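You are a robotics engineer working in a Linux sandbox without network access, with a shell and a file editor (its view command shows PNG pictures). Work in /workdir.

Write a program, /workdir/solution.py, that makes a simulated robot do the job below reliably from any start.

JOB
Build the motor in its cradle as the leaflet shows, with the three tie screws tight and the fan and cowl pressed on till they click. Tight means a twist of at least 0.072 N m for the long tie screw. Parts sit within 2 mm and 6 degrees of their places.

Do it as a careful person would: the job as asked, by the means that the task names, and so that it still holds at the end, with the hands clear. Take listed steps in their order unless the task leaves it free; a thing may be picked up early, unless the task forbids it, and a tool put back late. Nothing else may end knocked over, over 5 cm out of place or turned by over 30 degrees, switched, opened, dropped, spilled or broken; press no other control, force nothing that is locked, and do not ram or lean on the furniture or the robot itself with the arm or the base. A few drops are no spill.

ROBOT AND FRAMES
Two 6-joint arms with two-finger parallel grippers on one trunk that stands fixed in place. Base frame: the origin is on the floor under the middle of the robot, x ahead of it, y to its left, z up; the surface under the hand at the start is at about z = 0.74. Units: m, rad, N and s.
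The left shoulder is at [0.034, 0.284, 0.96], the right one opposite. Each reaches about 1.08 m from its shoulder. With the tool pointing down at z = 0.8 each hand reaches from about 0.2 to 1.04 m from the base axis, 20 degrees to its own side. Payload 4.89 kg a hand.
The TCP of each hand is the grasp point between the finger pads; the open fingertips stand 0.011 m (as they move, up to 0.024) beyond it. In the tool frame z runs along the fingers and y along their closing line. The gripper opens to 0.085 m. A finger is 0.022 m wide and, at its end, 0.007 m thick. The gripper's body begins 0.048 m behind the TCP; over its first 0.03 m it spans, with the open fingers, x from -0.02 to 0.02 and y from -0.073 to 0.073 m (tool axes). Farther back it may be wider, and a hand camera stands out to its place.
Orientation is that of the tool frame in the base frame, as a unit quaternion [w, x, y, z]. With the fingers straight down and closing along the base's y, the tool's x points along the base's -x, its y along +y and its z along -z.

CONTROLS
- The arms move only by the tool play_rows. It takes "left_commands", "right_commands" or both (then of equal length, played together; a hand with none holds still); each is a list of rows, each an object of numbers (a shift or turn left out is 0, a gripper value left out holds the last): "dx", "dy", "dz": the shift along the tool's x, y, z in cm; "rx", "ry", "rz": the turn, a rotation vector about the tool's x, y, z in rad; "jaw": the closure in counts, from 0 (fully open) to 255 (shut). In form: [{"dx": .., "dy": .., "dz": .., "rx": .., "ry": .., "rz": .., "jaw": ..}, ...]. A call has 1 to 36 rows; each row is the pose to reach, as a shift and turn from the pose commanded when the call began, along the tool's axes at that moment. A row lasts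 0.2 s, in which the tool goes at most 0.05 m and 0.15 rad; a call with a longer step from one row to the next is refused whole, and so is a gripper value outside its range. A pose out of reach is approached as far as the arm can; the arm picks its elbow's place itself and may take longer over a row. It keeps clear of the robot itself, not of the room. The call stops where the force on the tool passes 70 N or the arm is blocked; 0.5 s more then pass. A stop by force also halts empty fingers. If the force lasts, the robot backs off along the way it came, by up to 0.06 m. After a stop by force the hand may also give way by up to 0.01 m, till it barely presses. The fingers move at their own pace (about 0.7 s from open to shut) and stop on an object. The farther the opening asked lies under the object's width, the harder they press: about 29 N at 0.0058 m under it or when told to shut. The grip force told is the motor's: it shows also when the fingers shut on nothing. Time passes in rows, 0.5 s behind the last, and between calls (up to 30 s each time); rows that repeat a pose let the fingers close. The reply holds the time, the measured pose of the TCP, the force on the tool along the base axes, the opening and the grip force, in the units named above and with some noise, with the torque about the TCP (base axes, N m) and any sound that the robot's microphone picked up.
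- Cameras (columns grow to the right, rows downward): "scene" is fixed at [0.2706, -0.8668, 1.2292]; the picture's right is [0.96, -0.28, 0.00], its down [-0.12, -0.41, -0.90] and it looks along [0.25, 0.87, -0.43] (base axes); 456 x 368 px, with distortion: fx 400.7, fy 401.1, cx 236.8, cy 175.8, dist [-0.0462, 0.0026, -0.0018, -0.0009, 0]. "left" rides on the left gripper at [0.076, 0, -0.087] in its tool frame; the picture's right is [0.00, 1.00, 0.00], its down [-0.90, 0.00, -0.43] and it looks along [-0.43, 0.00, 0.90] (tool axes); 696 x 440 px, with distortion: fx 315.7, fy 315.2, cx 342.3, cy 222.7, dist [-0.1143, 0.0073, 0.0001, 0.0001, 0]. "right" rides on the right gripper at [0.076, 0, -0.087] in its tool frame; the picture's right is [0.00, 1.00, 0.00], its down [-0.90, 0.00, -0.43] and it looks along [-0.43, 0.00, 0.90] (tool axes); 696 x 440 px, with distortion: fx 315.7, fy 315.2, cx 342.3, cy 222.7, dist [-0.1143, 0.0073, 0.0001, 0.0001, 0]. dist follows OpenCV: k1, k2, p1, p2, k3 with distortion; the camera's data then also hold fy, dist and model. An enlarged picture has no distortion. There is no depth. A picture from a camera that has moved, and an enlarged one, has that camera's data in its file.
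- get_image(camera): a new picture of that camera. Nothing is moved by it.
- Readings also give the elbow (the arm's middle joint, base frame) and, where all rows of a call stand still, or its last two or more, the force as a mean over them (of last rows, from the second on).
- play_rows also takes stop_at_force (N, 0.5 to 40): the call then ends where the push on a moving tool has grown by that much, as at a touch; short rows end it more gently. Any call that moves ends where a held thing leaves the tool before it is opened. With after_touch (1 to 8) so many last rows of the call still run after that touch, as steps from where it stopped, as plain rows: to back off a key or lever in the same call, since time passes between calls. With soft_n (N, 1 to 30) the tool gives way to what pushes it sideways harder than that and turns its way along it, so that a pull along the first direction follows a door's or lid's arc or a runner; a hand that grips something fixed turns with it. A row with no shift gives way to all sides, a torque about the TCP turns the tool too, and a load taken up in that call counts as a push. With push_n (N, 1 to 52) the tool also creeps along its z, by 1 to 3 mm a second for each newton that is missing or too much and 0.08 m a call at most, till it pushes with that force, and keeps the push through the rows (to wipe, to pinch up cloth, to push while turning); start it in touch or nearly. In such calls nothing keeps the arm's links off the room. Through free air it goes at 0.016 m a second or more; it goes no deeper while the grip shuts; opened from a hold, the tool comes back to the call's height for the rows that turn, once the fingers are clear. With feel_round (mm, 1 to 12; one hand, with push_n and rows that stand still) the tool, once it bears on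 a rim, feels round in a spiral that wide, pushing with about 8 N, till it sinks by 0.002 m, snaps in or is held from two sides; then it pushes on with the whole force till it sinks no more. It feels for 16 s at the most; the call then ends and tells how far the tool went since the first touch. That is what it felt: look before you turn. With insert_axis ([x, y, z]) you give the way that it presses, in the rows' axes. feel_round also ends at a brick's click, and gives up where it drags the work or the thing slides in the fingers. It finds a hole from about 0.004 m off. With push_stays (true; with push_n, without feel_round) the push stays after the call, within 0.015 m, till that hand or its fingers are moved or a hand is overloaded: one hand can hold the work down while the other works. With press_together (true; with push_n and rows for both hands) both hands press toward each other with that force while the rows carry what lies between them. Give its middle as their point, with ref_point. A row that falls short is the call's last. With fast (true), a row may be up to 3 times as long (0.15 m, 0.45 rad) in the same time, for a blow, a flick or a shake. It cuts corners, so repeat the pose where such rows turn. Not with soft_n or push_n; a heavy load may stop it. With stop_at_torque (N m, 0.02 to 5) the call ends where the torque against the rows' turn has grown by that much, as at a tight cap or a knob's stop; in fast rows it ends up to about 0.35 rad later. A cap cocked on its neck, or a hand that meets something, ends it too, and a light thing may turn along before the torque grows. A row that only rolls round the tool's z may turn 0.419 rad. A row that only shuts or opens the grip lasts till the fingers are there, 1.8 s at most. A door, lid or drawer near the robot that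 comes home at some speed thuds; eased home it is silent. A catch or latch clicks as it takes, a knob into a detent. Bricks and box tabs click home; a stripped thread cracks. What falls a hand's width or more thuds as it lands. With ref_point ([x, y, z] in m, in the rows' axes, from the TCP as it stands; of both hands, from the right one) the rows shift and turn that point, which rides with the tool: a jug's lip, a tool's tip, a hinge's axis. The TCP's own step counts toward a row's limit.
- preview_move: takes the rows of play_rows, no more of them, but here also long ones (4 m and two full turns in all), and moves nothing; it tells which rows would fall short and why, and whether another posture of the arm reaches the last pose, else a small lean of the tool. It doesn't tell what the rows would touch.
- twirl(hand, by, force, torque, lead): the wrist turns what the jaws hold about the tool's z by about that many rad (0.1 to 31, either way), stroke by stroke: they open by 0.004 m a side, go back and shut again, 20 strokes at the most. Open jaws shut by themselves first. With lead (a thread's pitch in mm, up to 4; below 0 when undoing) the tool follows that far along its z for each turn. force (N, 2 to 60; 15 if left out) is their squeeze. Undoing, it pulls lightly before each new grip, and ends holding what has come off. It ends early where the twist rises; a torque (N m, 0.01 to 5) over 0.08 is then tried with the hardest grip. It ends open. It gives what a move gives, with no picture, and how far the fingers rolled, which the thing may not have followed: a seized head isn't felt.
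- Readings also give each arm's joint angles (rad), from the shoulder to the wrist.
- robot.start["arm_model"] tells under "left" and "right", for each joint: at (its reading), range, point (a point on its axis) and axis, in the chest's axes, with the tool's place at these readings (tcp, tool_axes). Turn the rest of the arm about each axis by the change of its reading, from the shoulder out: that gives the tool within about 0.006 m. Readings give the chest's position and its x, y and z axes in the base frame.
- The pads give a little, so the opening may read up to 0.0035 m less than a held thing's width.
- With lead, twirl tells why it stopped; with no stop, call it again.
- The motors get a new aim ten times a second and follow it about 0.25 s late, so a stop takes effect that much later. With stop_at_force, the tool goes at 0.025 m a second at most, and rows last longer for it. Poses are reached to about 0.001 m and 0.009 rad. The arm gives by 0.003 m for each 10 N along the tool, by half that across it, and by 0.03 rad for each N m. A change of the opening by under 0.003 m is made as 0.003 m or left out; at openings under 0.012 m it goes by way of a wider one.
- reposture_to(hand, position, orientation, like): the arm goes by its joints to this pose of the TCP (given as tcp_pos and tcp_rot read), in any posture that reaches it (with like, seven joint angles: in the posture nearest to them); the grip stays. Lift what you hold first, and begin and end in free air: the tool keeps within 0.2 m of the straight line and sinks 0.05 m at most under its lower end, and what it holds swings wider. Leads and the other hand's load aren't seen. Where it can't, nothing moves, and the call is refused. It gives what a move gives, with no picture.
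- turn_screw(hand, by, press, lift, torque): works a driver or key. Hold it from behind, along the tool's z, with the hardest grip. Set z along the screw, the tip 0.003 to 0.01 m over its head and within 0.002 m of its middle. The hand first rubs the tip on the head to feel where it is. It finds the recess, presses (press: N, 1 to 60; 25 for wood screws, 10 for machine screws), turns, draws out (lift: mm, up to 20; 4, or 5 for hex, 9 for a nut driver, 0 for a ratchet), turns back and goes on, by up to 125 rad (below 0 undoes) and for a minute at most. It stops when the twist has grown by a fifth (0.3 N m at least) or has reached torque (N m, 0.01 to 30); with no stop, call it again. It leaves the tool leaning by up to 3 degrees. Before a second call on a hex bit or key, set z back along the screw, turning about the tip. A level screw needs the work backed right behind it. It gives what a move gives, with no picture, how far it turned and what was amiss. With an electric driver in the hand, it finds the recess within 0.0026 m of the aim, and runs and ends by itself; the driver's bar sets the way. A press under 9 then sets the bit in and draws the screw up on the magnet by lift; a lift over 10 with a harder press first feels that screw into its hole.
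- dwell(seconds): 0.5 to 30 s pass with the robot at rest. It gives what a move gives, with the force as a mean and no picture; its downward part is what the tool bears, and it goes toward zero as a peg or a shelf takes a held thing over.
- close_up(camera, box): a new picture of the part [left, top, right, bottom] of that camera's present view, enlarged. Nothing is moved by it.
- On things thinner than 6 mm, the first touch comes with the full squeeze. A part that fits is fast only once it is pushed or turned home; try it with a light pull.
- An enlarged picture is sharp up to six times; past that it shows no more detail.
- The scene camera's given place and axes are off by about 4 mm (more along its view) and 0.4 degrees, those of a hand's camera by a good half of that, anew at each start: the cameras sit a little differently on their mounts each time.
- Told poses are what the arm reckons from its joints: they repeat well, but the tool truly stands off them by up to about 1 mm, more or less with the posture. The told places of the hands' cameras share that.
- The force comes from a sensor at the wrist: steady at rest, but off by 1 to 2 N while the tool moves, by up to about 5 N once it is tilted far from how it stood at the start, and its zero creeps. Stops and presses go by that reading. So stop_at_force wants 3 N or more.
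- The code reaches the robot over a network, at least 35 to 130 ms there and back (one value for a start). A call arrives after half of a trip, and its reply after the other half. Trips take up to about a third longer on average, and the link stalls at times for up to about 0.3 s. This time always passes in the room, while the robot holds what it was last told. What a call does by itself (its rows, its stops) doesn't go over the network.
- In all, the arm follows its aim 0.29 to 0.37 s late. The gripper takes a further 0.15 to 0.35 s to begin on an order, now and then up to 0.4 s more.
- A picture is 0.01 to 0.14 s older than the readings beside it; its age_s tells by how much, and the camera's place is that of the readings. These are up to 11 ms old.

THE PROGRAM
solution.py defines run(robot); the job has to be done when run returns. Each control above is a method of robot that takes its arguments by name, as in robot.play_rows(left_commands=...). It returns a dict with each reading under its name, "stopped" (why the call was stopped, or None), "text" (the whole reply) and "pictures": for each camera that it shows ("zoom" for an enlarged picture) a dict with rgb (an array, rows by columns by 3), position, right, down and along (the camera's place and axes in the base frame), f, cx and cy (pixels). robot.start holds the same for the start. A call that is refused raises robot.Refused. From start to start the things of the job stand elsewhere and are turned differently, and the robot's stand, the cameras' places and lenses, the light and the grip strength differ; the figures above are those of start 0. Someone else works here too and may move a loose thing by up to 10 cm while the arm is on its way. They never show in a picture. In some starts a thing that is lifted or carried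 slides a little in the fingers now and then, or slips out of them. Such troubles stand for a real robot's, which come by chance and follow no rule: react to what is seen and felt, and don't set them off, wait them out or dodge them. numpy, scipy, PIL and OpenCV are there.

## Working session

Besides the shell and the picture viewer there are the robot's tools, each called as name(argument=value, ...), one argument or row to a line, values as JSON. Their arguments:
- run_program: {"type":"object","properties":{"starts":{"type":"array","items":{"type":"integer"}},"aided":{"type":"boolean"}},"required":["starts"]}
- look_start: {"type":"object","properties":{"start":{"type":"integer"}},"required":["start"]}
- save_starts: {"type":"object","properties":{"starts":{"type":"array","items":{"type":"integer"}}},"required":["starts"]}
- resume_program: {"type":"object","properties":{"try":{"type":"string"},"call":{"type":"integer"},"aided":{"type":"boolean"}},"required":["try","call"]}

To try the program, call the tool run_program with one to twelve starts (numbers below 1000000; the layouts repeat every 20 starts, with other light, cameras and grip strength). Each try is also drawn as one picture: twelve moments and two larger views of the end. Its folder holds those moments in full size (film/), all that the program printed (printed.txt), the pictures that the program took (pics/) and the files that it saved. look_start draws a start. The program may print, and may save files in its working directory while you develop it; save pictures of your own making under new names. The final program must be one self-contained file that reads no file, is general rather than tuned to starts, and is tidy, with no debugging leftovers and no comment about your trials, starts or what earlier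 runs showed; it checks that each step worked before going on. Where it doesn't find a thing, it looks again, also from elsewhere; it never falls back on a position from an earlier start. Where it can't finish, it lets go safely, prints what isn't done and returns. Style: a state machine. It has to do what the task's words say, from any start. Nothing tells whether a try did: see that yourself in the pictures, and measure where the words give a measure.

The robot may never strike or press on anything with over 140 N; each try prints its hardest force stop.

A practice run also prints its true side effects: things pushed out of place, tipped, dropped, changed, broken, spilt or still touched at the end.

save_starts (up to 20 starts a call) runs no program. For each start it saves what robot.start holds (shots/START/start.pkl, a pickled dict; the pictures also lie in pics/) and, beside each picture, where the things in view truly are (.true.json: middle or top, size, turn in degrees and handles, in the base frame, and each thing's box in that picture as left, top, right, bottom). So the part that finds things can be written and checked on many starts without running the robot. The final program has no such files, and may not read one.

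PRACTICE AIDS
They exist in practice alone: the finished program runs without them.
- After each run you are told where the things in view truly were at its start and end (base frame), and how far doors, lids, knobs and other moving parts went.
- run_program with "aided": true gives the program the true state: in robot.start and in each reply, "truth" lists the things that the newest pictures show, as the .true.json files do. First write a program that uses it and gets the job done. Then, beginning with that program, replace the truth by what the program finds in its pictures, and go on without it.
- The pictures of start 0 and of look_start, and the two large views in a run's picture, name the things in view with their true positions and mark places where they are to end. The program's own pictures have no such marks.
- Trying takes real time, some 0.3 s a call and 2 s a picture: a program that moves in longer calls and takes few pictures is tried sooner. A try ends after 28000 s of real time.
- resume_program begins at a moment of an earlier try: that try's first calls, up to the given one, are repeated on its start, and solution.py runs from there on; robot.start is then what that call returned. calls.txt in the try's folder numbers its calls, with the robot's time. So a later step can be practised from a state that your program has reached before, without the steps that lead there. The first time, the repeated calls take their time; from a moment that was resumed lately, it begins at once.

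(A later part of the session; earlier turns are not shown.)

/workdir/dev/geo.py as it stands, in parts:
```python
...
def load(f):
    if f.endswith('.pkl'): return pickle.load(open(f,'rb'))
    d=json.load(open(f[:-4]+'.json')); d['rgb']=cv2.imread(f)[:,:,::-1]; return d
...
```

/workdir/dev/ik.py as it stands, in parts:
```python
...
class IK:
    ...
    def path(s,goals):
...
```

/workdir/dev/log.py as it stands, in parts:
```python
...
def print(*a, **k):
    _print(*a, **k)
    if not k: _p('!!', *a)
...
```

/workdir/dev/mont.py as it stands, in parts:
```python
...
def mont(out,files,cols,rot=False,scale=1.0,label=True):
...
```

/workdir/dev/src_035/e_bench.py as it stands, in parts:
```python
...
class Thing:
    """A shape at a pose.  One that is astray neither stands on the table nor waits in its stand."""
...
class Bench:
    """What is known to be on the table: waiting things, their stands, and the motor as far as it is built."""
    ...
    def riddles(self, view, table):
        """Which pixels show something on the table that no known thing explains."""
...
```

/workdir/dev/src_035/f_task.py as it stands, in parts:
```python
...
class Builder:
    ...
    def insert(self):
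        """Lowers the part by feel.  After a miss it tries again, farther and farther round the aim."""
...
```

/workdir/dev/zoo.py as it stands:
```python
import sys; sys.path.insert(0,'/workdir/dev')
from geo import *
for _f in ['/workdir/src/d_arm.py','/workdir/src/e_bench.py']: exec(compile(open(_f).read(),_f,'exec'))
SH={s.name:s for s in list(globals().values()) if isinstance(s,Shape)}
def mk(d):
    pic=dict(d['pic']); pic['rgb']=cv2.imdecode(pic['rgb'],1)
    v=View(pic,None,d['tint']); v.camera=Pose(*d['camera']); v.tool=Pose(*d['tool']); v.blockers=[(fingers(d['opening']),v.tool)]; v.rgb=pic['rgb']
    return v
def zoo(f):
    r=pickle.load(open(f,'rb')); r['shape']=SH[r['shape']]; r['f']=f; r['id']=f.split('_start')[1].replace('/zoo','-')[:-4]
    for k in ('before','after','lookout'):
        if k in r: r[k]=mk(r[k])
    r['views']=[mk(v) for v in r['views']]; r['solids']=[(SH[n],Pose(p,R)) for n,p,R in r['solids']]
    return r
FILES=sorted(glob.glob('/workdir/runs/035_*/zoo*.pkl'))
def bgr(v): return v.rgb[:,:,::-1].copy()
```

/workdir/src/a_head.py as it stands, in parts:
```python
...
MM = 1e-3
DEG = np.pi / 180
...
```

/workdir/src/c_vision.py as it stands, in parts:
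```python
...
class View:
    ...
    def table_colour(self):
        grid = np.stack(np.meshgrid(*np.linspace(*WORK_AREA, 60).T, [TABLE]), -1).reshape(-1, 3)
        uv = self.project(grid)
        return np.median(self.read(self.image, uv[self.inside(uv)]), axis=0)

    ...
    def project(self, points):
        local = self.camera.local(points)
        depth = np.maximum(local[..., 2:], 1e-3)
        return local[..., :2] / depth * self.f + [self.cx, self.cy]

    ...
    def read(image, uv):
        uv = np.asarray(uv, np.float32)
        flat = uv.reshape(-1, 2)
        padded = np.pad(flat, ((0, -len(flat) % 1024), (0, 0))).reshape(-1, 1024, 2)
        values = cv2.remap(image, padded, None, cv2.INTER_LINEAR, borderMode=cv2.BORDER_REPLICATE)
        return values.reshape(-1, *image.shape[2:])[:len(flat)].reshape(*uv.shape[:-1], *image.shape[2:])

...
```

```bash
cd /workdir; grep -H "left the tool" runs/03[2-5]*/log.txt | cut -c1-330; echo; for r in 035_start0 032_start2 032_start0; do echo $r; grep -n -B4 -A4 "left the tool" runs/$r/log.txt | cut -c1-260 | head -24; done
```

```text
runs/032_start0/log.txt:  #172 t296 r play_rows n35 {'stop_at_force': 9.728000000000002} -> (457.1 25.5 149.2) h14.6 lean(0.8 0.7) F[-0.2, -0.1, 0.5] M[0.05, -0.03, 0.0] w25.2 g0 stopped in row 26 (right hand): the held thing left the tool; the commanded pose is now the measured one
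runs/032_start2/log.txt:  #90 t155 l play_rows n13  -> (456.4 163.5 107.6) h-0.3 lean(0.3 0.5) F[0.2, 0.0, 0.2] M[-0.03, 0.03, 0.01] w14.8 g0 stopped in row 7 (left hand): the held thing left the tool; the commanded pose is now the measured one
runs/032_start2/log.txt:  #130 t210 l play_rows n11  -> (528.4 168.1 147.7) h-0.0 lean(0.0 0.3) F[0.6, 0.5, 0.1] M[-0.09, 0.08, 0.02] w47.9 g0 stopped in row 5 (left hand): the held thing left the tool; the commanded pose is now the measured one
runs/035_start0/log.txt:  #129 t231 l play_rows n13  -> (470.3 138.3 232.8) h-0.0 lean(0.0 0.3) F[-0.2, -0.5, -0.6] M[0.06, -0.02, 0.02] w0.0 g22 stopped in row 8 (left hand): the held thing left the tool; the commanded pose is now the measured one
runs/035_start1001/log.txt:  #300 t449 r play_rows n3  -> (364.6 -192.4 38.4) h-45.0 lean(-0.1 0.1) F[-0.1, 0.1, 0.2] M[-0.02, 0.0, 0.0] w17.2 g0 stopped in row 3 (right hand): the held thing left the tool; the commanded pose is now the measured one
runs/035_start1004/log.txt:  #305 t488 r play_rows n1  -> (290.3 -246.2 27.2) h0.1 lean(-12.0 -0.0) F[0.0, -1.0, 0.6] M[0.14, -0.02, -0.03] w18.7 g5 stopped in row 1 (right hand): the held thing left the tool; the commanded pose is now the measured one

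035_start0
153-  #128 t229 l play_rows n7  -> (494.0 315.6 182.1) h0.5 lean(0.1 0.1) F[0.4, 0.1, -2.2] M[0.02, 0.03, -0.02] w8.8 g29 
154-    hold [  0.56   0.39 122.48] (-0.2 -0.0)
155-== carry rotor  (call 128, t 229)
156-     truth rotor (464 139 16) yaw -4.0 tilt 91
157:  #129 t231 l play_rows n13  -> (470.3 138.3 232.8) h-0.0 lean(0.0 0.3) F[-0.2, -0.5, -0.6] M[0.06, -0.02, 0.02] w0.0 g22 stopped in row 8 (left hand): the held thing left the tool; the commanded pose is now the measured one
158-!! the rotor has slipped out of the fingers; trying again
159-    hold [  0.56   0.39 122.48] (-0.2 -0.0)
160-== search rotor  (call 129, t 231)
161-     truth rotor (459 138 16) yaw -5.0 tilt 90
032_start2
110-    hold [-0.09  0.   25.87] (-0.1 -0.0)
111-== carry bearing  (call 88, t 153)
112-   fit m025 bearing score 0.81 at (414.9 284.8 9.6) yaw -0.1 tilt (0.9 0.0) moved [ 0.03 -0.78 -0.32] dyaw 0.0 check_hold
113-     truth bearing (427 181 4) yaw 45.0 tilt 180
114:  #90 t155 l play_rows n13  -> (456.4 163.5 107.6) h-0.3 lean(0.3 0.5) F[0.2, 0.0, 0.2] M[-0.03, 0.03, 0.01] w14.8 g0 stopped in row 7 (left hand): the held thing left the tool; the commanded pose is now the measured one
115-   fit m026 flange score 0.71 at (455.9 24.0 30.0) yaw -0.0 tilt (0.3 -0.1) moved [-0.05 -0.22  0.07] dyaw 0.1 measure
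116-  #92 t157 l play_rows n7  -> (455.9 24.5 87.3) h0.3 lean(0.9 0.2) F[0.6, 0.5, 0.4] M[-0.08, 0.06, 0.03] w18.0 g0 
117-!! the bearing has slipped out of the fingers; trying again
118-    hold [-0.13 -0.78 26.19] (-0.9 0.0)
--
176-    hold [ 0.43  0.15 67.04] (-0.1 -0.2)
177-== carry stator  (call 128, t 208)
178-   fit m035 stator score 0.72 at (533.9 206.2 9.4) yaw 0.6 tilt (0.3 -0.2) moved [-0.14 -0.68  0.19] dyaw 0.1 check_hold
179-     truth stator (533 207 33) yaw -88.0 tilt 0
180:  #130 t210 l play_rows n11  -> (528.4 168.1 147.7) h-0.0 lean(0.0 0.3) F[0.6, 0.5, 0.1] M[-0.09, 0.08, 0.02] w47.9 g0 stopped in row 5 (left hand): the held thing left the tool; the commanded pose is now the measured one
181-   fit m036 flange score 0.78 at (455.5 24.3 30.2) yaw -0.1 tilt (0.4 -0.1) moved [-0.23  0.23  0.08] dyaw 0.0 measure
182-  #132 t212 l play_rows n8  -> (455.4 24.5 130.2) h-0.0 lean(0.2 -0.3) F[0.3, 0.3, 0.3] M[-0.05, 0.03, 0.03] w47.9 g0 
183-!! the stator has slipped out of the fingers; trying again
184-    hold [ 0.56 -0.52 66.85] (-0.3 -0.2)
032_start0
246-== insert end shield  (call 170, t 289)
247-     truth shield (464 25 144) yaw -87.0 tilt 2
248-  #171 t290 r play_rows n2  -> (458.1 23.9 184.1) h14.6 lean(1.0 0.2) F[-0.4, -0.2, -0.8] M[0.02, -0.05, 0.0] w32.8 g26 
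249-     truth shield (462 24 107) yaw -87.0 tilt 3
250:  #172 t296 r play_rows n35 {'stop_at_force': 9.728000000000002} -> (457.1 25.5 149.2) h14.6 lean(0.8 0.7) F[-0.2, -0.1, 0.5] M[0.05, -0.03, 0.0] w25.2 g0 stopped in row 26 (right hand): the held thing left the tool; the commanded pose is now the measured 
251-     truth shield (461 25 106) yaw -87.0 tilt 0
252-  #173 t298 r dwell n0 {'seconds': 0.5} -> (457.0 25.5 149.2) h14.7 lean(0.9 0.6) F[0.1, -0.2, 0.2] M[0.03, 0.01, 0.02] w25.2 g0 
253-  #174 t299 r play_rows n5  -> (457.5 23.9 183.9) h14.7 lean(1.4 0.1) F[0.0, 0.0, 0.1] M[-0.01, -0.01, -0.04] w25.2 g0 
254-!! the end shield doesn't go in; trying again
```

```bash
cd /workdir; grep -h ZOO runs/035_start100*/log.txt | sort | cut -c1-100; python3 dev/sl.py 035_start10 | cut -c1-420
```

```text
ZOO bearing 0.52 ('(415.0 224.0 4.0)', 156.0, 180)
ZOO bearing 0.72 ('(409.0 94.0 9.0)', -79.0, 27)
ZOO bearing 0.84 ('(425.0 166.0 4.0)', -147.0, 180)
ZOO bearing 0.86 ('(399.0 89.0 9.0)', -9.0, 29)
ZOO bearing 0.91 ('(387.0 95.0 4.0)', -8.0, 0)
ZOO cowl 0.53 ('(415.0 -171.0 20.0)', -97.0, 0)
ZOO cowl 0.61 ('(419.0 -84.0 26.0)', -80.0, 13)
ZOO cowl 0.81 ('(-1580.0 -1065.0 -711.0)', 15.0, 90)
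ZOO cowl 0.95 ('(556.0 -36.0 23.0)', 93.0, 6)
ZOO cowl 0.99 ('(455.0 25.0 61.0)', -51.0, 0)
ZOO end shield 0.4 ('(436.0 -67.0 19.0)', -63.0, 0)
ZOO end shield 0.43 ('(403.0 -65.0 21.0)', -144.0, 8)
ZOO end shield 0.6 ('(419.0 -55.0 19.0)', -79.0, 0)
ZOO end shield 0.67 ('(403.0 -42.0 19.0)', -113.0, 0)
ZOO end shield 0.74 ('(319.0 -92.0 18.0)', 47.0, 180)
ZOO fan 0.44 ('(397.0 -178.0 6.0)', -101.0, 0)
ZOO fan 0.57 ('(419.0 -66.0 6.0)', -58.0, 0)
ZOO fan 0.61 ('(812.0 -79.0 -734.0)', -171.0, 0)
ZOO fan 0.71 ('(465.0 -234.0 6.0)', -66.0, 0)
ZOO fan 0.98 ('(455.0 21.0 109.0)', -110.0, 17)
ZOO rotor 0.47 ('(389.0 152.0 16.0)', 151.0, 90)
ZOO rotor 0.58 ('(400.0 231.0 16.0)', 89.0, 90)
ZOO rotor 0.76 ('(497.0 119.0 16.0)', -158.0, 90)
ZOO screwdriver 0.43 ('(535.0 -81.0 12.0)', 158.0, 101)
ZOO screwdriver 0.45 ('(513.0 -94.0 8.0)', -120.0, 173)
ZOO screwdriver 0.5 ('(528.0 -89.0 12.0)', -142.0, 101)
ZOO screwdriver 0.57 ('(454.0 -77.0 31.0)', -57.0, 84)
ZOO screwdriver 0.89 ('(356.0 25.0 15.0)', -94.0, 0)
ZOO screwdriver 0.89 ('(595.0 65.0 15.0)', -86.0, 0)
ZOO seal 0.43 ('(376.0 -141.0 4.0)', -100.0, 0)
ZOO seal 0.47 ('(364.0 -193.0 4.0)', -104.0, 0)
ZOO seal 0.74 ('(461.0 -119.0 10.0)', -35.0, 90)
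ZOO seal 0.87 ('(254.0 -71.0 10.0)', -175.0, 90)
ZOO seal 0.9 ('(379.0 25.0 10.0)', 66.0, 90)
ZOO seal 0.98 ('(635.0 324.0 4.0)', 91.0, 180)
ZOO stator 0.36 ('(513.0 140.0 33.0)', -96.0, 0)
ZOO stator 0.81 ('(499.0 154.0 29.0)', -20.0, 90)
ZOO tie screw 0.41 ('(484.0 -114.0 3.0)', 23.0, 88)
ZOO tie screw 0.44 ('(518.0 -14.0 3.0)', 171.0, 88)
ZOO tie screw 0.47 ('(468.0 -55.0 7.0)', -138.0, 80)
ZOO tie screw 0.48 ('(497.0 -74.0 3.0)', -159.0, 88)
ZOO tie screw 0.54 ('(464.0 -87.0 3.0)', -137.0, 88)
ZOO tie screw 0.54 ('(545.0 -82.0 6.0)', 96.0, 93)
ZOO tie screw 0.57 ('(529.0 -22.0 3.0)', 11.0, 88)
ZOO tie screw 0.6 ('(525.0 -165.0 36.0)', -90.0, 0)
ZOO tie screw 0.71 ('(376.0 48.0 8.0)', 50.0, 95)
ZOO tie screw 0.74 ('(512.0 75.0 10.0)', -124.0, 99)
ZOO tie screw 0.75 ('(423.0 -10.0 11.0)', 42.0, 88)
ZOO tie screw 0.76 ('(466.0 -40.0 24.0)', -108.0, 47)
ZOO tie screw 0.77 ('(419.0 -19.0 10.0)', -116.0, 90)
ZOO tie screw 0.78 ('(533.0 -9.0 8.0)', -64.0, 96)
ZOO tie screw 0.8 ('(523.0 -15.0 8.0)', -152.0, 96)
ZOO tie screw 0.82 ('(434.0 -31.0 10.0)', -144.0, 86)
ZOO tie screw 0.84 ('(455.0 26.0 41.0)', -54.0, 16)
ZOO tie screw 0.95 ('(524.0 -66.0 3.0)', 21.0, 88)
[survey 0] [calibrate 11]
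[choose flange 40] [sight 41] m001 cradle .79 [locate 44] m002 flange .70 d(1.7 2.0 -0.1) m003 flange .70 [grip 48] [carry 52] m004 flange .66 m005 flange .66 [insert 54] #56 (455.3 24.8 68.6) w32.8 STOP T:flange (455 25 43) y-90 t0 [check 58] m006 flange .69
[choose bearing 61] [sight 63] m007 flange .75 [locate 66] m008 bearing .84 m009 bearing .68 [grip 70] [set_down 75] #84 (375.7 379.4 25.6) w25.6 STOP T:bearing (370 380 4) y-112 t0
[choose bearing 87] [sight 88] m010 flange .75 [locate 91] m011 bearing .68 m012 bearing .77 [grip 95] [carry 99] m013 bearing .74 m014 bearing .74 [insert 101] #104 (455.5 24.4 76.5) w25.6 STOP T:bearing (455 25 54) y-112 t0 [press 106] #110 (455.2 23.5 78.5) w0.0 STOP [check 111] m015 bearing .73
[choose stator 114] [sight 115] m016 flange .73 [locate 118] m017 stator .70 d(0.0 2.2 0.2) m018 stator .68 [grip 122] [carry 126] m019 stator .67 m020 stator .67 [insert 128] #131 (455.7 24.4 97.6) w57.9 STOP T:stator (455 25 74) y-67 t0 [check 133] m021 stator .63
[choose rotor 136] [sight 137] m022 stator .58 [locate 140] m023 rotor .53 d(1.1 1.9 0.2) m024 rotor .59 [grip 144] [carry 148] m025 rotor .58 m026 rotor .58 [insert 150] #154 (456.0 23.9 138.8) w8.8 STOP [check 156] m027 rotor .64
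[choose bearing 159] [sight 160] m028 rotor .54 [locate 163] m029 bearing .70 d(2.3 2.1 -0.0) m030 bearing .77 [grip 167] [carry 171] m031 bearing .79 m032 bearing .79 [insert 173] #176 (455.7 24.0 130.3) w25.6 STOP [press 178] #182 (456.2 23.8 136.4) w13.1 STOP [check 183] m033 bearing .69
[choose end shield 186] [sight 187] m034 rotor .52 [locate 191] m035 shield .71 d(2.9 1.7 -0.3) m036 shield .72 [grip 195] [carry 200] m037 shield .68 m038 shield .68 [insert 202] #206 (456.8 24.6 141.0) w33.6 STOP [check 208] m039 shield .71
[choose tie screw 211] [sight 212] m040 shield .69 [locate 215] m041 screw .41 d(2.5 1.4 -0.0) m042 screw .39 [grip 219] [carry 223] [insert 224] [press 228] #232 (494.8 24.6 144.7) w0.0 STOP [check 233]
[choose tie screw 235] [sight 236] m043 shield .68 [locate 239] m044 screw .40 d(2.7 1.6 0.0) m045 screw .36 [grip 243] [carry 247] [insert 248] [press 255] #259 (437.8 57.3 144.7) w0.0 STOP [check 260]
[choose tie screw 262] [sight 263] m046 shield .68 [locate 266] m047 screw .37 d(2.2 1.6 0.0) m048 screw .38 [grip 270] [carry 274] [insert 275] [press 282] #287 (438.0 -8.6 144.9) w0.0 STOP [check 288]
[choose screwdriver 290] [sight 291] m049 shield .67 [locate 294] m050 screwdriver .66 d(-2.8 0.9 -0.3) m051 screwdriver .59 [grip 298]
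[aim_driver 302] m052 screwdriver .51 m053 screwdriver .56 d(0.6 -0.5 2.0) [tighten 304] #307 (493.2 25.0 290.1) w29.6 STOP T:screwdriver (493 29 222) y83 t87 #309 (493.2 23.4 292.8) w29.6 turned: 15.481 T:screwdriver (497 24 224) y-3 t87 #310 (493.4 23.5 290.6) w29.6 turned: 15.882 T:screwdriver (497 25 222) y17 t87 #311 (494.3 23.8 283.9) w29.6 turned: 7.592 | stopped: the twist has grown T:screwdriver (492 28 216)
[aim_driver 312] m054 screwdriver .45 d(-1.2 1.4 0.8) m055 screwdriver .51 d(-1.0 1.3 1.6) [tighten 314] #316 (438.2 55.5 289.0) w29.6 STOP T:screwdriver (437 60 221) y95 t86 #318 (436.8 56.5 292.6) w29.6 turned: 16.022 T:screwdriver (440 57 225) y-1 t87 #319 (436.5 56.6 291.0) w29.6 turned: 12.706 T:screwdriver (439 58 223) y15 t87 #320 (435.0 57.1 284.4) w29.6 turned: 5.882 | stopped: the twist has grown T:screwdri
[aim_driver 321] m056 screwdriver .49 m057 screwdriver .50 [tighten 323] #325 (439.5 -8.7 289.7) w29.6 STOP T:screwdriver (438 -4 222) y103 t87 #327 (435.8 -9.4 292.9) w29.6 turned: 10.385 T:screwdriver (439 -10 225) y-5 t87 #328 (436.7 -9.1 290.6) w29.6 turned: 15.882 T:screwdriver (440 -8 223) y17 t87 #329 (435.9 -8.6 284.0) w29.6 turned: 8.639 | stopped: the twist has grown T:screwdriver (437 -5 216) y68 t86
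[aim_driver 330] m058 screwdriver .54 d(-2.6 0.1 0.4) m059 screwdriver .56 d(-2.4 0.1 1.4) [tighten 332] #334 (497.9 23.1 284.8) w29.6 STOP T:screwdriver (496 28 217) y107 t86 #336 (494.3 25.1 283.8) w29.1 turned: 0.0 | stopped: the twist has grown T:screwdriver (492 29 216) y125 t87
[aim_driver 337] m060 screwdriver .46 m061 screwdriver .49 [tighten 339] #341 (441.5 56.8 284.9) w29.1 STOP T:screwdriver (439 61 217) y117 t86 #343 (437.2 59.9 283.6) w29.1 turned: 0.035 | stopped: the twist has grown T:screwdriver (437 63 216) y93 t87
[aim_driver 344] m062 screwdriver .49 m063 screwdriver .49 [tighten 346] #351 (442.0 -8.5 284.6) w29.1 STOP T:screwdriver (439 -4 217) y121 t87 #353 (436.5 -8.2 283.6) w29.1 turned: 0.297 | stopped: the twist has grown T:screwdriver (433 -5 216) y137 t86
[aim_driver 354] [carry 354] m064 screwdriver .53 m065 screwdriver .54 m066 holder .31 [insert 357] #361 (518.9 -298.8 172.7) w29.1 STOP T:screwdriver (518 -294 105) y108 t87 [check 363] m067 screwdriver .45 d(1.1 -2.6 -0.4)
[choose seal 366] [sight 367] m068 rotor .57 [locate 370] m069 seal .72 d(3.2 3.3 -0.0) m070 seal .66 [grip 374] [carry 378] m071 seal .51 m072 seal .55 d(1.5 0.2 -1.4) [insert 380] #383 (455.6 24.6 168.3) w18.9 STOP T:seal (454 25 148) y-79 t7 [press 385] #389 (456.1 24.6 156.6) w12.8 STOP T:seal (455 25 129) y-83 t0 [check 390] m073 seal .62
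[choose fan 393] [sight 394] m074 rotor .67 [locate 397] m075 fan .77 d(2.1 -0.2 0.1) m076 fan .66 [grip 401] [carry 405] m077 fan .46 m078 fan .49 d(1.9 1.1 -2.6) [insert 407] #412 (456.3 25.1 158.4) w42.9 STOP T:fan (456 25 142) y-90 t0 [press 414] #418 (455.9 25.7 170.1) w15.7 heard: snap | STOP T:fan (455 25 140) y-90 t0 [check 419] m079 fan .68
[choose cowl 422] [sight 423] m080 shield .71 [locate 426] m081 cowl .53 d(2.7 2.4 -0.1) m082 cowl .50 [grip 430] [carry 434] m083 cowl .49 m084 cowl .49 [insert 436] #439 (456.6 25.5 146.5) w57.9 STOP T:cowl (455 26 134) y-45 t0 [press 441] #445 (456.2 25.5 175.9) w0.0 heard: snap [check 446] m085 cowl .42
[choose  449] [finish 449] !! The motor is built. !! calls 450 t 1266.0 todo []
```

```bash
cd /workdir; grep -H "isn't where\|!!" runs/03[2-5]*/log.txt | grep -v "calls \|start100[1-6].*slipped" | cut -c1-200; echo; ls runs/035_start0 | head -20; cat runs/035_start0/printed.txt | tail -5; head -c 1500 runs/035_start0/calls.txt
```

```text
runs/032_start0/log.txt:!! the end shield doesn't go in; trying again
runs/032_start0/log.txt:!! the end shield has slipped out of the fingers; trying again
runs/032_start0/log.txt:!! Stopped: not found: end shield. Not done: end shield, tie screw, tie screw, tie screw, screwdriver, seal, fan, cowl
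runs/032_start1/log.txt:!! the bearing didn't come between the fingers; trying again
runs/032_start1/log.txt:!! the bearing isn't where it was; trying again
runs/032_start1/log.txt:!! the tie screw doesn't go in; trying again
runs/032_start1/log.txt:!! the tie screw doesn't go in; trying again
runs/032_start1/log.txt:!! the screwdriver didn't get the screw tight; trying again
runs/032_start1/log.txt:!! the screwdriver didn't get the screw tight; trying again
runs/032_start1/log.txt:!! the screwdriver didn't get the screw tight; trying again
runs/032_start1/log.txt:!! the screwdriver didn't get the screw tight; trying again
runs/032_start10/log.txt:!! the tie screw doesn't go in; trying again
runs/032_start10/log.txt:!! the tie screw doesn't go in; trying again
runs/032_start10/log.txt:!! Stopped: the tie screw doesn't show in the fingers. Not done: tie screw, tie screw, screwdriver, seal, fan, cowl
runs/032_start2/log.txt:!! the bearing has slipped out of the fingers; trying again
runs/032_start2/log.txt:!! the stator has slipped out of the fingers; trying again
runs/032_start2/log.txt:!! the stator doesn't go in; trying again
runs/032_start2/log.txt:!! the stator doesn't go in; trying again
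runs/032_start2/log.txt:!! Stopped: the stator doesn't show in the fingers. Not done: stator, rotor, bearing, end shield, tie screw, tie screw, tie screw, screwdriver, seal, fan, cowl
runs/032_start3/log.txt:!! the tie screw isn't where it was; trying again
runs/032_start3/log.txt:!! the tie screw isn't where it was; trying again
runs/032_start3/log.txt:!! the tie screw isn't where it was; trying again
runs/032_start3/log.txt:!! the tie screw isn't where it was; trying again
runs/032_start7/log.txt:!! the tie screw isn't where it was; trying again
runs/032_start7/log.txt:!! the tie screw isn't where it was; trying again
runs/032_start7/log.txt:!! the tie screw isn't where it was; trying again
runs/032_start7/log.txt:!! the tie screw isn't where it was; trying again
runs/035_start0/log.txt:!! the rotor has slipped out of the fingers; trying again
runs/035_start0/log.txt:!! Stopped: the rotor isn't to be found. Not done: rotor, bearing, end shield, tie screw, tie screw, tie screw, screwdriver, seal, fan, cowl
runs/035_start10/log.txt:!! The motor is built.
runs/035_start1001/log.txt:!! The motor is built.
runs/035_start1002/log.txt:!! The motor is built.
runs/035_start1003/log.txt:!! the flange doesn't go in; trying again
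runs/035_start1003/log.txt:!! The motor is built.
runs/035_start1004/log.txt:!! The motor is built.
runs/035_start1005/log.txt:!! the fan is in the fingers' way; trying again
runs/035_start1005/log.txt:!! the cowl is in the fingers' way; trying again
runs/035_start1005/log.txt:!! The motor is built.
runs/035_start1006/log.txt:!! The motor is built.

calls.txt
film
film.png
log.txt
m001_sight_cradle.jpg
m001_sight_cradle.pkl
m002_locate_flange.jpg
m002_locate_flange.pkl
m003_locate_flange.jpg
m003_locate_flange.pkl
m004_carry_flange.jpg
m004_carry_flange.pkl
m005_carry_flange.jpg
m005_carry_flange.pkl
m006_check_flange.jpg
m006_check_flange.pkl
m007_sight_flange.jpg
m007_sight_flange.pkl
m008_locate_bearing.jpg
m008_locate_bearing.pkl
the rotor has slipped out of the fingers; trying again
Stopped: the rotor isn't to be found. Not done: rotor, bearing, end shield, tie screw, tie screw, tie screw, screwdriver, seal, fan, cowl
calls 190 t 289.7 todo ['rotor', 'bearing', 'end shield', 'tie screw', 'tie screw', 'tie screw', 'screwdriver', 'seal', 'fan', 'cowl']
1 3.1 s play_rows
2 3.2 s close_up
3 8.5 s close_up
4 10.7 s close_up
5 12.0 s close_up
6 15.3 s close_up
7 19.6 s close_up
8 26.6 s play_rows
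9 30.3 s play_rows
10 30.4 s close_up
11 32.9 s close_up
12 36.0 s play_rows
13 36.1 s close_up
14 36.2 s close_up
15 37.0 s close_up
16 40.4 s play_rows
17 40.5 s close_up
18 42.4 s play_rows
19 42.5 s close_up
20 46.2 s play_rows
21 46.3 s close_up
22 52.3 s play_rows
23 52.4 s close_up
24 59.3 s play_rows
25 59.5 s close_up
26 63.8 s play_rows
27 63.9 s close_up
28 67.2 s play_rows
29 67.3 s close_up
30 74.9 s play_rows
31 79.8 s play_rows
32 80.0 s close_up
33 81.9 s play_rows
34 82.0 s close_up
35 85.7 s play_rows
36 85.8 s close_up
37 91.8 s play_rows
38 91.9 s close_up
39 98.8 s play_rows
40 98.9 s close_up
41 103.3 s play_rows
42 103.4 s close_up
43 106.7 s play_rows
44 106.8 s close_up
45 109.4 s preview_move
46 111.5 s play_rows
47 111.6 s close_up
48 111.8 s close_up
49 114.8 s play_rows
50 114.9 s close_up
51 117.7 s play_rows
52 117.8 s close_up
53 119.2 s play_rows
54 121.1 s play_rows
55 122.4 s play_rows
56 123.7 s play_rows
57 126.2 s play_rows
58 126.3 s close_up
59 128.0 s play_rows
60 129.1 s play_rows
61 130.2 s play_rows
62 131.3 s play_rows
63 136.0 s play_rows
64 137.1 s dwell
65 138.4 s play_rows
66 139.7 s play_rows
67 141.6 s play_rows
68 141.7 s close_up
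69 142.3 s preview_move
70 144.6 s play_rows
71 144.7 s close_up
72 145.1 s close_up
73 149.0 s play_rows
74 149.1 s close_up
75 151.1 s play_rows
76 151.2 
```

```bash
cd /workdir; grep -n -B14 -A14 "didn't come between" runs/032_start1/log.txt | cut -c1-230; python3 dev/sl.py 035_start1003 '== choose flange' '== choose bearing' | cut -c1-900;  python3 dev/sl.py 035_start1005 '== choose fan' | cut -c1-900
```

```text
183-  preview every row is in reach
184-== locate bearing  (call 131, t 226)
185-  #132 t231 l play_rows n15  -> (296.4 334.2 109.6) h0.2 lean(-12.0 0.2) F[0.0, -1.4, 0.6] M[0.18, -0.01, -0.04] w40.0 g0 
186-   fit m039 bearing score 0.63 at (289.1 336.4 0.2) yaw 0.0 tilt (0.0 -0.0) moved [-1.79  2.1   0.06] dyaw 0.0 measure
187-  #134 t233 l play_rows n5  -> (293.9 335.6 46.3) h0.2 lean(-12.0 0.2) F[-0.4, -1.9, -0.2] M[0.25, -0.04, -0.03] w40.0 g0 
188-   fit m040 bearing score 0.66 at (289.6 336.3 0.2) yaw 0.0 tilt (0.0 -0.0) moved [ 0.45 -0.15 -0.04] dyaw -0.0 measure
189-== grip bearing  (call 135, t 233)
190-  #136 t234 l play_rows n2  -> (294.8 335.5 46.4) h0.2 lean(-12.0 0.2) F[0.6, -1.8, 0.1] M[0.23, 0.08, -0.04] w40.0 g0 
191-     truth bearing (263 288 4) yaw -83.0 tilt 0
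192-  #137 t236 l play_rows n5 {'stop_at_force': 6} -> (294.8 335.5 26.9) h0.2 lean(-11.8 -0.0) F[0.5, -1.0, 0.1] M[0.11, 0.07, -0.05] w40.0 g0 
193-  #138 t237 l play_rows n2  -> (294.7 336.4 26.9) h0.2 lean(-12.0 -0.4) F[0.1, -1.2, -0.2] M[0.16, 0.03, -0.04] w40.0 g0 
194-  #139 t238 l play_rows n1  -> (294.7 336.4 26.9) h0.2 lean(-12.0 -0.4) F[0.5, -1.5, -0.1] M[0.19, 0.07, -0.05] w17.2 g0 
195-  #140 t240 l play_rows n1  -> (294.7 336.4 26.9) h0.2 lean(-12.0 -0.4) F[0.2, -1.0, 0.0] M[0.12, 0.03, -0.03] w40.0 g0 
196-  #141 t241 l play_rows n2  -> (294.4 336.4 46.1) h0.1 lean(-12.0 -0.4) F[0.7, -1.5, -0.1] M[0.19, 0.1, -0.06] w40.0 g0 
197:!! the bearing didn't come between the fingers; trying again
198-== choose bearing  (call 141, t 241)
199-  preview left hand would fall short: row 2 (row 2: the arm would meet the robot's body; short by 0.07 m and 0.0 rad; another posture of the arm reaches the last pose)
200-  preview every row is in reach
201-== locate bearing  (call 143, t 241)
202-  #144 t243 l play_rows n5  -> (294.5 336.0 109.0) h-0.3 lean(-12.0 0.0) F[0.4, -1.2, -0.1] M[0.14, 0.07, -0.04] w40.0 g0 
203-   fit m041 bearing score 0.06 at (300.9 349.7 0.2) yaw 0.0 tilt (0.0 -0.1) moved [11.3  13.41  0.03] dyaw 0.0 measure
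204-!! the bearing isn't where it was; trying again
205-== search bearing  (call 145, t 243)
206-  #146 t246 l play_rows n10  -> (360.3 336.2 300.5) h0.1 lean(0.1 -0.3) F[0.1, -1.1, 0.7] M[0.15, 0.04, 0.0] w84.7 g0 
207-== survey bearing  (call 147, t 246)
208-    [('bearing', '(262.1 288.5 0.3)', 0.67), ('fan', '(375.7 -249.2 1.0)', 0.64), ('cowl', '(310.3 -339.7 0.5)', 0.61), ('end shield', '(387.1 -77.3 -0.2)', 0.54), ('tie screw', '(523.0 -203.8 3.0)', 0.53), ('tie screw', '(523
209-== choose bearing  (call 147, t 246)
210-  preview left hand would fall short: row 2 (row 2: the arm would meet the robot's body; short by 0.073 m and 0.0 rad; no clear posture reaches the last pose from here; it does with the tool turned by [-0.262, 0.0, 0.0] rad ab
211-  preview every row is in reach

[choose flange 40] [sight 41] m001 cradle .79 [locate 44] m002 flange .72 d(-2.2 1.0 -0.5) m003 flange .67 [grip 48] [carry 52] m004 flange .66 m005 flange .66 [insert 54] #57 (456.4 24.7 77.5) w32.7 STOP T:flange (455 25 51) y-90 t1 !! the flange doesn't go in; trying again [carry 59] m006 flange .66 m007 flange .66 m008 cradle .63 [insert 62] #65 (456.9 25.3 69.1) w32.7 STOP T:flange (455 25 43) y-90 t0 [check 67] m009 flange .72

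[choose fan 298] [sight 299] m049 rotor .57 [locate 302] m050 fan .72 d(-5.3 -0.5 -0.3) m051 fan .61 [grip 306] #308 (386.7 -267.3 31.4) w60.0 STOP !! the fan is in the fingers' way; trying again
[choose cowl 310] [sight 314] m052 shield .22 d(-3.6 -3.6 -0.3) [locate 317] m053 cowl .64 d(-5.6 0.4 -0.7) m054 cowl .58 [grip 321] #323 (291.1 -374.5 58.8) w72.0 STOP !! the cowl is in the fingers' way; trying again
[choose  325] [finish 325] !! The motor is built. !! calls 326 t 534.0 todo []
```

```bash
cd /workdir; grep -h "as far as\|blocked\|fell short" runs/0*/log.txt | grep -v preview | cut -c1-420 | head -8; cat dev/cfg_side.py; cat dev/ik.py | head -60; cat dev/geo.py | head -60
```

```text
  #123 t222 l play_rows n5  -> (290.0 336.2 89.9) h-0.0 lean(-0.1 0.0) F[-0.2, -0.8, 0.4] M[0.09, -0.03, -0.02] w40.0 g0 left hand out of reach, approached as far as the arm can: row 3 (row 3: the arm would meet the robot's body; short by 0.012 m and 0.0 rad)
  #126 t224 l play_rows n6 {'stop_at_force': 6} -> (289.7 336.2 89.8) h-0.0 lean(-0.1 0.0) F[-0.2, -0.6, 0.7] M[0.06, -0.03, -0.02] w40.0 g0 left hand out of reach, approached as far as the arm can: row 1 (row 1: the arm would meet the robot's body; short by 0.004 m and 0.0 rad)
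  #297 t496 r play_rows n13  -> (608.4 283.5 219.3) h-0.1 lean(0.2 0.2) F[0.1, 0.4, -0.2] M[-0.06, -0.02, -0.01] w84.8 g0 right hand out of reach, approached as far as the arm can: row 10 (row 10: joint 3 at its end (1 is at the shoulder); short by 0.013 m and 0.0 rad)
RESUME = '/workdir/runs/018_start0/s228_choose.pkl'
def HOOK(b):
    b.todo=STEPS[10:]; b.slack_screws=[]; b.setbacks=0; b.lean=0.
    L=b.arms['left']; c=np.array([0.45,0.035,0.875])
    L.move(tool([0.45,0.42,1.1],-90*DEG)); L.move(L.viewpoint(c,0.25,-90*DEG,85*DEG,45*DEG))
    def shot(tag):
        head=np.array([0.455,0.025,0.875]); v=L.look([head-UP*0.03,head+UP*0.035])
        im=np.uint8(v.image[::-1,::-1,::-1]).copy()
        cv2.putText(im,'%d %s %.1f'%(_S['calls']-1,tag,b.arm.pose.p[2]*1000-740),(3,14),0,.5,(0,0,255),1); cv2.imwrite('side%03d.png'%_S['calls'],im)
    def after(name):
        f=getattr(Builder,name)
        def g(self,*a,**k):
            r=f(self,*a,**k); shot(name); return r
        g.__name__=name; setattr(Builder,name,g)
    for n in ('carry','lower','press','check'): after(n)
def STOP(b, name): return b.setbacks>1
from geo import *
exec(open('/workdir/src/d_arm.py').read())
class IK:
    def __init__(s,start,side):
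        m=start['arm_model'][side]; s.J=[dict(at=a,range=b,point=c,axis=d) for a,b,c,d in zip(m['at'],m['range'],m['point'],m['axis'])]; s.tcp=Pose(m['tcp'],np.array(m['tool_axes']).T)
        s.chest=Pose(start['chest position'],np.array(start['chest axes']).T); s.q0=np.array([j['at'] for j in s.J]); s.rng=np.array([j['range'] for j in s.J])
    def fk(s,q):
        T=s.chest; ax=[]; 
        for j,a in zip(s.J,q-s.q0):
            p=np.array(j['point']); w=np.array(j['axis']); ax.append((T.at(p),T.R@w)); R=turn(w*a); T=T*Pose(p-R@p,R)
        return T*s.tcp,ax
    def solve(s,q,goal):
        free=s.rng[:,1]-s.rng[:,0]>0.1
        for _ in range(30):
            T,ax=s.fk(q); e=np.r_[goal.p-T.p,turn_vector(goal.R@T.R.T)]
            J=np.array([np.r_[np.cross(w,T.p-p),w] for p,w in ax]).T*free
            if norm(e)<1e-4: break
            d=J.T@np.linalg.solve(J@J.T+1e-4*np.eye(6),e); q=q+d*min(1,0.3/norm(d))
        return q,norm(e)
    def path(s,goals):
        q=s.q0.copy(); P=s.fk(q)[0]; margin=9; fast=0
        for g in goals:
            for p in Arm.line(None,P,g,0.03):
                q2,e=s.solve(q,p); fast=max(fast,abs(q2-q).max()); q=q2
                if e>1e-3: return None
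                free=s.rng[:,1]-s.rng[:,0]>0.1
                margin=min(margin,np.minimum(q-s.rng[:,0],s.rng[:,1]-q)[free].min())
            P=g
        return q,margin,fast
import sys,pickle,json,glob,os
sys.path.insert(0,'/workdir/dev')
from mont import mont
for _f in sorted(glob.glob('/workdir/src/[a-c]*.py')): exec(compile(open(_f).read(),_f,'exec'))
np.set_printoptions(precision=2,suppress=True,linewidth=200)
def load(f):
    if f.endswith('.pkl'): return pickle.load(open(f,'rb'))
    d=json.load(open(f[:-4]+'.json')); d['rgb']=cv2.imread(f)[:,:,::-1]; return d
def draw(view,items,blockers=(),crop=False,s=1):
    im=np.clip(view.image,0,255).astype(np.uint8)[:,:,::-1].copy()
    if s!=1: im=cv2.resize(im,None,fx=s,fy=s,interpolation=cv2.INTER_CUBIC)
    allp=[]
    for sh,po in items:
        o=Outline(view,sh,po,[b for b in list(items)+list(blockers) if b[1] is not po],spacing=7)
        for u,v in o.uv: cv2.circle(im,(int(round((u+.5)*s-.5)),int(round((v+.5)*s-.5))),1 if s>1 else 0,(0,0,255),-1)
        allp.append(o.uv)
    if crop:
        a=np.vstack(allp)*s; lo=np.maximum(a.min(0)-15,0).astype(int); hi=(a.max(0)+15).astype(int); im=im[lo[1]:hi[1],lo[0]:hi[0]].copy()
    return im
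def heat(views,poses,shape,rr,zz,at=None,step=0.1):
    """mean edge strength of the ring (r,z), per view"""
    rs=np.arange(*rr,step); zs=np.arange(*zz,step); ang=np.linspace(0,2*np.pi,72,endpoint=False); out=[]
    for v,po in zip(views,poses):
        H=np.zeros((len(zs),len(rs)))
        for i,z in enumerate(zs):
          for x,y in Shape.spots(at):
            P=np.stack([x+rs[:,None]*np.cos(ang),y+rs[:,None]*np.sin(ang),np.full((len(rs),72),z)],-1)*MM
            T=np.stack([-np.sin(ang),np.cos(ang),0*ang],-1)*1e-4
            uv=v.project(po.at(P)); al=unit(v.project(po.at(P+T))-uv); n=np.stack([-al[...,1],al[...,0]],-1)
            a,b=v.slopes(uv,n); H[i]+=(np.log1p(np.linalg.norm(a,axis=-1))*edge_worth(a,b)).mean(1)
        out.append(H)
    return rs,zs,out
def bundle(views,shape,pose,mount=None,free_mount=False,free_rings=False,reaches=(20,12,8,5,3,3,2,2),fixz=True,perview=0.0,blockers=(),verbose=True):
    """development only: thing pose, optional mount, per-view camera shifts and ring sizes"""
    mount=mount or Pose(); shifts=np.zeros((len(views),6)); r0=[tuple(r) for r in shape.rings]
    groups={}
    for i,r in enumerate(shape.rings): groups.setdefault((round(np.hypot(r[0],r[1])/MM,1),r[2],r[3]),[]).append(i)
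    G=list(groups.values()); gi={i:k for k,g in enumerate(G) for i in g}; dG=np.zeros((len(G),3))
    n0=12+6*len(views); N=n0+3*len(G)
    for it,reach in enumerate(reaches):
        A=np.zeros((N,N)); b=np.zeros(N); st=[]; gw=np.zeros(len(G)); gn=np.zeros(len(G))
        for k,v in enumerate(views):
            v.camera=v.told*mount*Pose(shifts[k,:3],turn(shifts[k,3:]))
            o=Outline(v,shape,pose,blockers,spacing=3); th,ca,off,w=edge_equations(v,o,pose,reach)
            J=np.zeros((len(off),N)); J[:,:6]=th; J[:,6:12]=ca; J[:,12+6*k:18+6*k]=ca
            out=th[:,:3]@pose.R
            for i,r in enumerate(shape.rings):
                m=o.tags==i; g=n0+3*gi[i]; gw[gi[i]]+=w[m].sum(); gn[gi[i]]+=m.sum()
                J[m,g]=np.sum(unit(o.points[m,:2]-r[:2])*out[m,:2],1); J[m,g+1]=out[m,2]; J[m,g+2]=out[m,:2]@unit(np.array(r[:2]))
            W=w/(0.15*MM)**2/5; A+=J.T@(J*W[:,None]); b+=J.T@(off*W); st.append((np.sqrt(np.sum(w*off**2)/w.sum())/MM,w.mean()))
        sig=np.r_[1,1,1e-7 if fixz else 1,1e-6,1e-6,0.1 if any(r[0] for r in shape.rings) or shape.lines else 1e-6,[3e-3]*3+[5e-3]*3 if free_mount else [1e-8]*6,np.tile([perview+1e-8]*3+[perview*2+1e-8]*3,len(views)),np.full(3*len(G),1e-3 if free_rings and reach<=8 else 1e-8)]
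        A+=np.diag(1/sig**2); b[12:n0]-=shifts.ravel()/sig[12:n0]**2
        d=np.linalg.solve(A,b)
        pose=Pose(pose.p+d[:3],turn(d[3:6])@pose.R); mount=mount*Pose(d[6:9],turn(d[9:12])); shifts+=d[12:n0].reshape(-1,6); dG+=d[n0:].reshape(-1,3)
        for i,r in enumerate(r0):
            g=dG[gi[i]]; u=unit(np.array(r[:2]))
            shape.rings[i]=(r[0]+u[0]*g[2],r[1]+u[1]*g[2],r[2]+g[0],r[3]+g[1],r[4],r[5])
    for k,v in enumerate(views): v.camera=v.told*mount*Pose(shifts[k,:3],turn(shifts[k,3:]))
    if verbose:
        print(shape.name,'pose',pose.p*1000,round(pose.yaw/DEG,2),'mount',mount.p*1000,turn_vector(mount.R)*1000,'rms/w',np.array(st).T.round(2).tolist())
```

```bash
cd /workdir/dev; cat > /tmp/q.py <<'E'
import sys; sys.path.insert(0,'/workdir/dev')
from zoo import *
r=zoo('/workdir/runs/035_start1002/zoo08.pkl'); r2=zoo('/workdir/runs/035_start1002/zoo10.pkl')
b=Bench(); ims=[]
for r in (r,r2):
    b.built=[Thing(*s) for s in r['solids']]
    a=r['after']; a.tint=a.table_colour(); m=b.riddles(a,r['table'])
    im=bgr(a); ims.append(im.copy()); im[m]=(0,0,255); ims.append(im)
mont('/workdir/v/a.jpg',ims,2,scale=1)
E
python3 /tmp/q.py
```

```text
(no output)
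```

View /workdir/v/a.jpg

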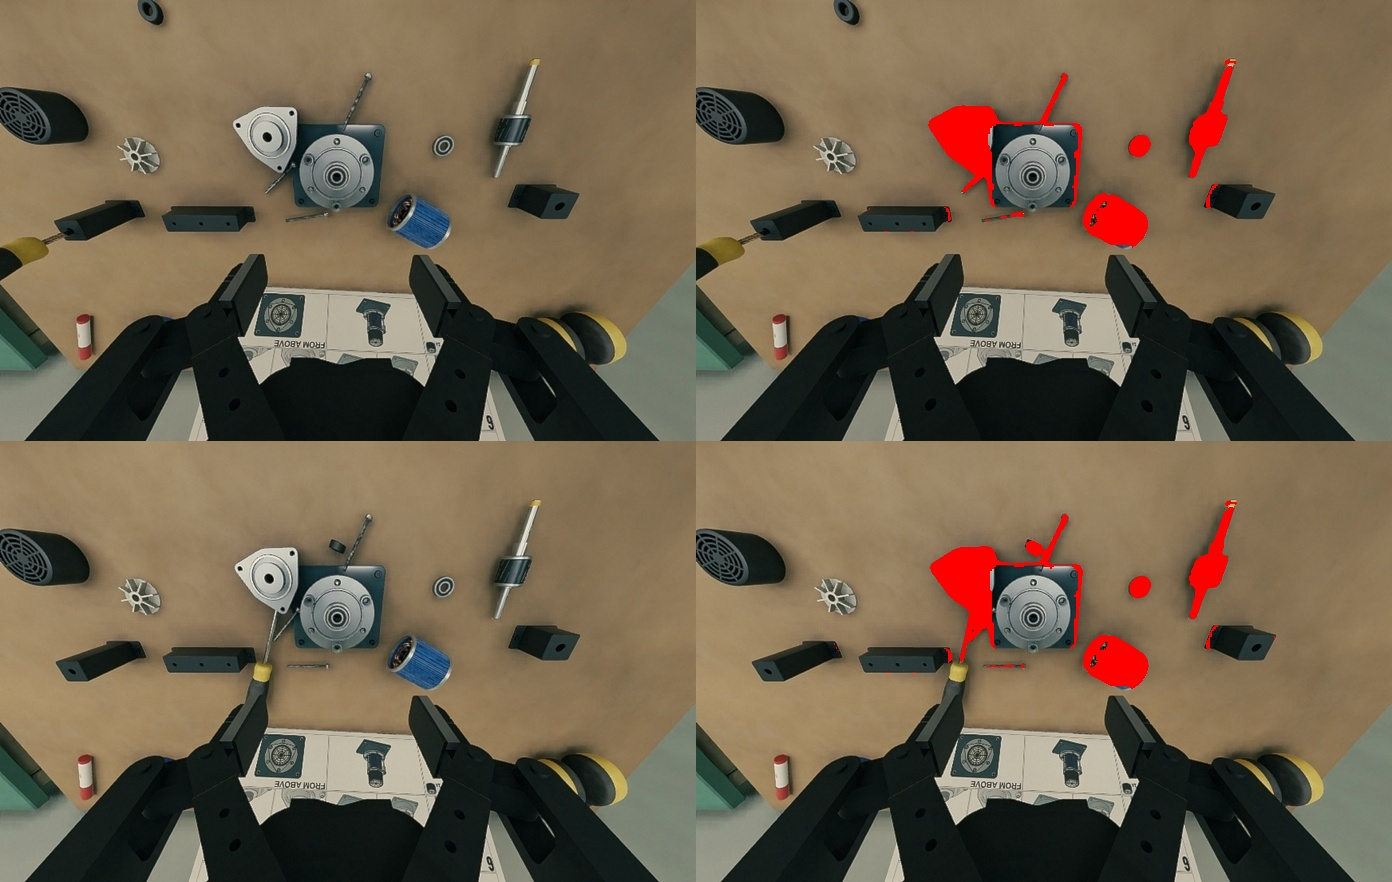

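```bash
cd /workdir/dev; cat > /tmp/q.py <<'E'
import sys; sys.path.insert(0,'/workdir/dev')
from zoo import *
r=zoo('/workdir/runs/035_start1002/zoo10.pkl'); a=r['after']
print([(s.name,p.p*1000,round(p.yaw/DEG,1)) for s,p in r['solids']], r['table'])
ims=[]
for c,z in (((0.455,0.025),6),((0.525,-0.165),36),((0.495,0.315),42),((0.518,-0.299),74)):
    g=np.stack(np.meshgrid(np.arange(-80,80,0.25),np.arange(-80,80,0.25)),-1)*MM+c
    im=np.uint8(a.read(a.image,a.project(np.dstack([g,np.full(g.shape[:2],r['table']+z*MM)]))))[:,:,::-1].copy()
    for k in range(0,640,40): im[k,::4]=(0,0,255); im[::4,k]=(0,0,255)
    ims.append(im)
mont('/workdir/v/a.jpg',ims,2,scale=0.8)
E
python3 /tmp/q.py; python3 - <<'E'
import json,glob
d=json.load(open(glob.glob('/workdir/shots/0/pics/*scene*.true.json')[0]))
for t in (d['things'] if isinstance(d,dict) else d): print({k:v for k,v in t.items() if k not in('box',)})
E
```

```text
[('fan', array([ 435.61, -239.31,  739.08]), 9.4), ('cowl', array([ 390.36, -323.18,  738.98]), 15.2), ('cradle', array([454.45,  25.29, 739.85]), -0.0), ('flange', array([454.51,  24.9 , 770.76]), -0.1), ('bearing', array([454.79,  24.9 , 786.76]), 0.0), ("cradle's plate", array([454.67,  24.95, 739.96]), -0.1), ('rotor stand', array([494.34, 314.42, 740.23]), 0.1), ('screw rack', array([ 524.82, -202.46,  740.37]), 0.0), ('screw rack', array([ 524.58, -164.59,  740.3 ]), 0.0), ('screw rack', array([ 524.93, -126.73,  740.3 ]), -0.0), ('screwdriver holder', array([ 515.94, -298.16,  739.94]), 7.0)] 0.7402662853063982
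{'name': 'round motor flange', 'centre': [0.356, 0.097, 0.752], 'size': [0.092, 0.092, 0.024], 'yaw': -95.0, 'tilt': 0, 'foot_top_z': [0.74, 0.764]}
{'name': 'small sealed bearing', 'centre': [0.336, 0.321, 0.744], 'size': [0.026, 0.026, 0.008], 'yaw': -122.0, 'tilt': 0, 'foot_top_z': [0.74, 0.748]}
{'name': 'small sealed bearing', 'centre': [0.413, 0.394, 0.744], 'size': [0.026, 0.026, 0.008], 'yaw': -104.0, 'tilt': 0, 'foot_top_z': [0.74, 0.748]}
{'name': 'finned motor stator', 'centre': [0.567, 0.148, 0.773], 'size': [0.058, 0.058, 0.066], 'yaw': -80.0, 'tilt': 0, 'foot_top_z': [0.74, 0.806]}
{'name': 'motor rotor', 'centre': [0.495, 0.315, 0.81], 'size': [0.031, 0.031, 0.13], 'yaw': -90.0, 'tilt': 0, 'foot_top_z': [0.745, 0.875]}
{'name': 'motor end shield', 'centre': [0.358, -0.033, 0.759], 'size': [0.079, 0.077, 0.037], 'yaw': -105.0, 'tilt': 0, 'foot_top_z': [0.74, 0.777]}
{'name': 'rubber shaft seal', 'centre': [0.423, -0.266, 0.744], 'size': [0.02, 0.02, 0.009], 'yaw': -88.0, 'tilt': 0, 'foot_top_z': [0.74, 0.749]}
{'name': 'long tie screw', 'centre': [0.525, -0.127, 0.776], 'size': [0.009, 0.009, 0.067], 'yaw': -90.0, 'tilt': 0, 'foot_top_z': [0.743, 0.81]}
{'name': 'long tie screw', 'centre': [0.525, -0.165, 0.776], 'size': [0.009, 0.009, 0.067], 'yaw': -90.0, 'tilt': 0, 'foot_top_z': [0.743, 0.81]}
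{'name': 'long tie screw', 'centre': [0.525, -0.203, 0.776], 'size': [0.009, 0.009, 0.067], 'yaw': -90.0, 'tilt': 0, 'foot_top_z': [0.743, 0.81]}
{'name': 'cooling fan', 'centre': [0.38, -0.164, 0.746], 'size': [0.046, 0.046, 0.013], 'yaw': -120.0, 'tilt': 0, 'foot_top_z': [0.74, 0.753]}
{'name': 'fan cowl', 'centre': [0.363, -0.362, 0.76], 'size': [0.058, 0.058, 0.04], 'yaw': -114.0, 'tilt': 0, 'foot_top_z': [0.74, 0.78]}
{'name': 'cross screwdriver', 'centre': [0.518, -0.295, 0.845], 'size': [0.204, 0.034, 0.031], 'yaw': 102.0, 'tilt': 87, 'foot_top_z': [0.742, 0.948], 'handles': [[0.519, -0.299, 0.902]]}
{'name': 'masking tape', 'centre': [0.805, -0.335, 0.752], 'size': [0.112, 0.112, 0.025], 'yaw': -84.0, 'tilt': 0, 'foot_top_z': [0.74, 0.765]}
{'name': 'marker pen', 'centre': [0.805, -0.505, 0.749], 'size': [0.135, 0.02, 0.018], 'yaw': -25.0, 'tilt': 0, 'foot_top_z': [0.74, 0.758]}
{'name': 'leaflet', 'centre': [0.784, 0.003, 0.873], 'size': [0.42, 0.193, 0.265], 'yaw': -85.0, 'tilt': 0, 'foot_top_z': [0.74, 1.005]}
```

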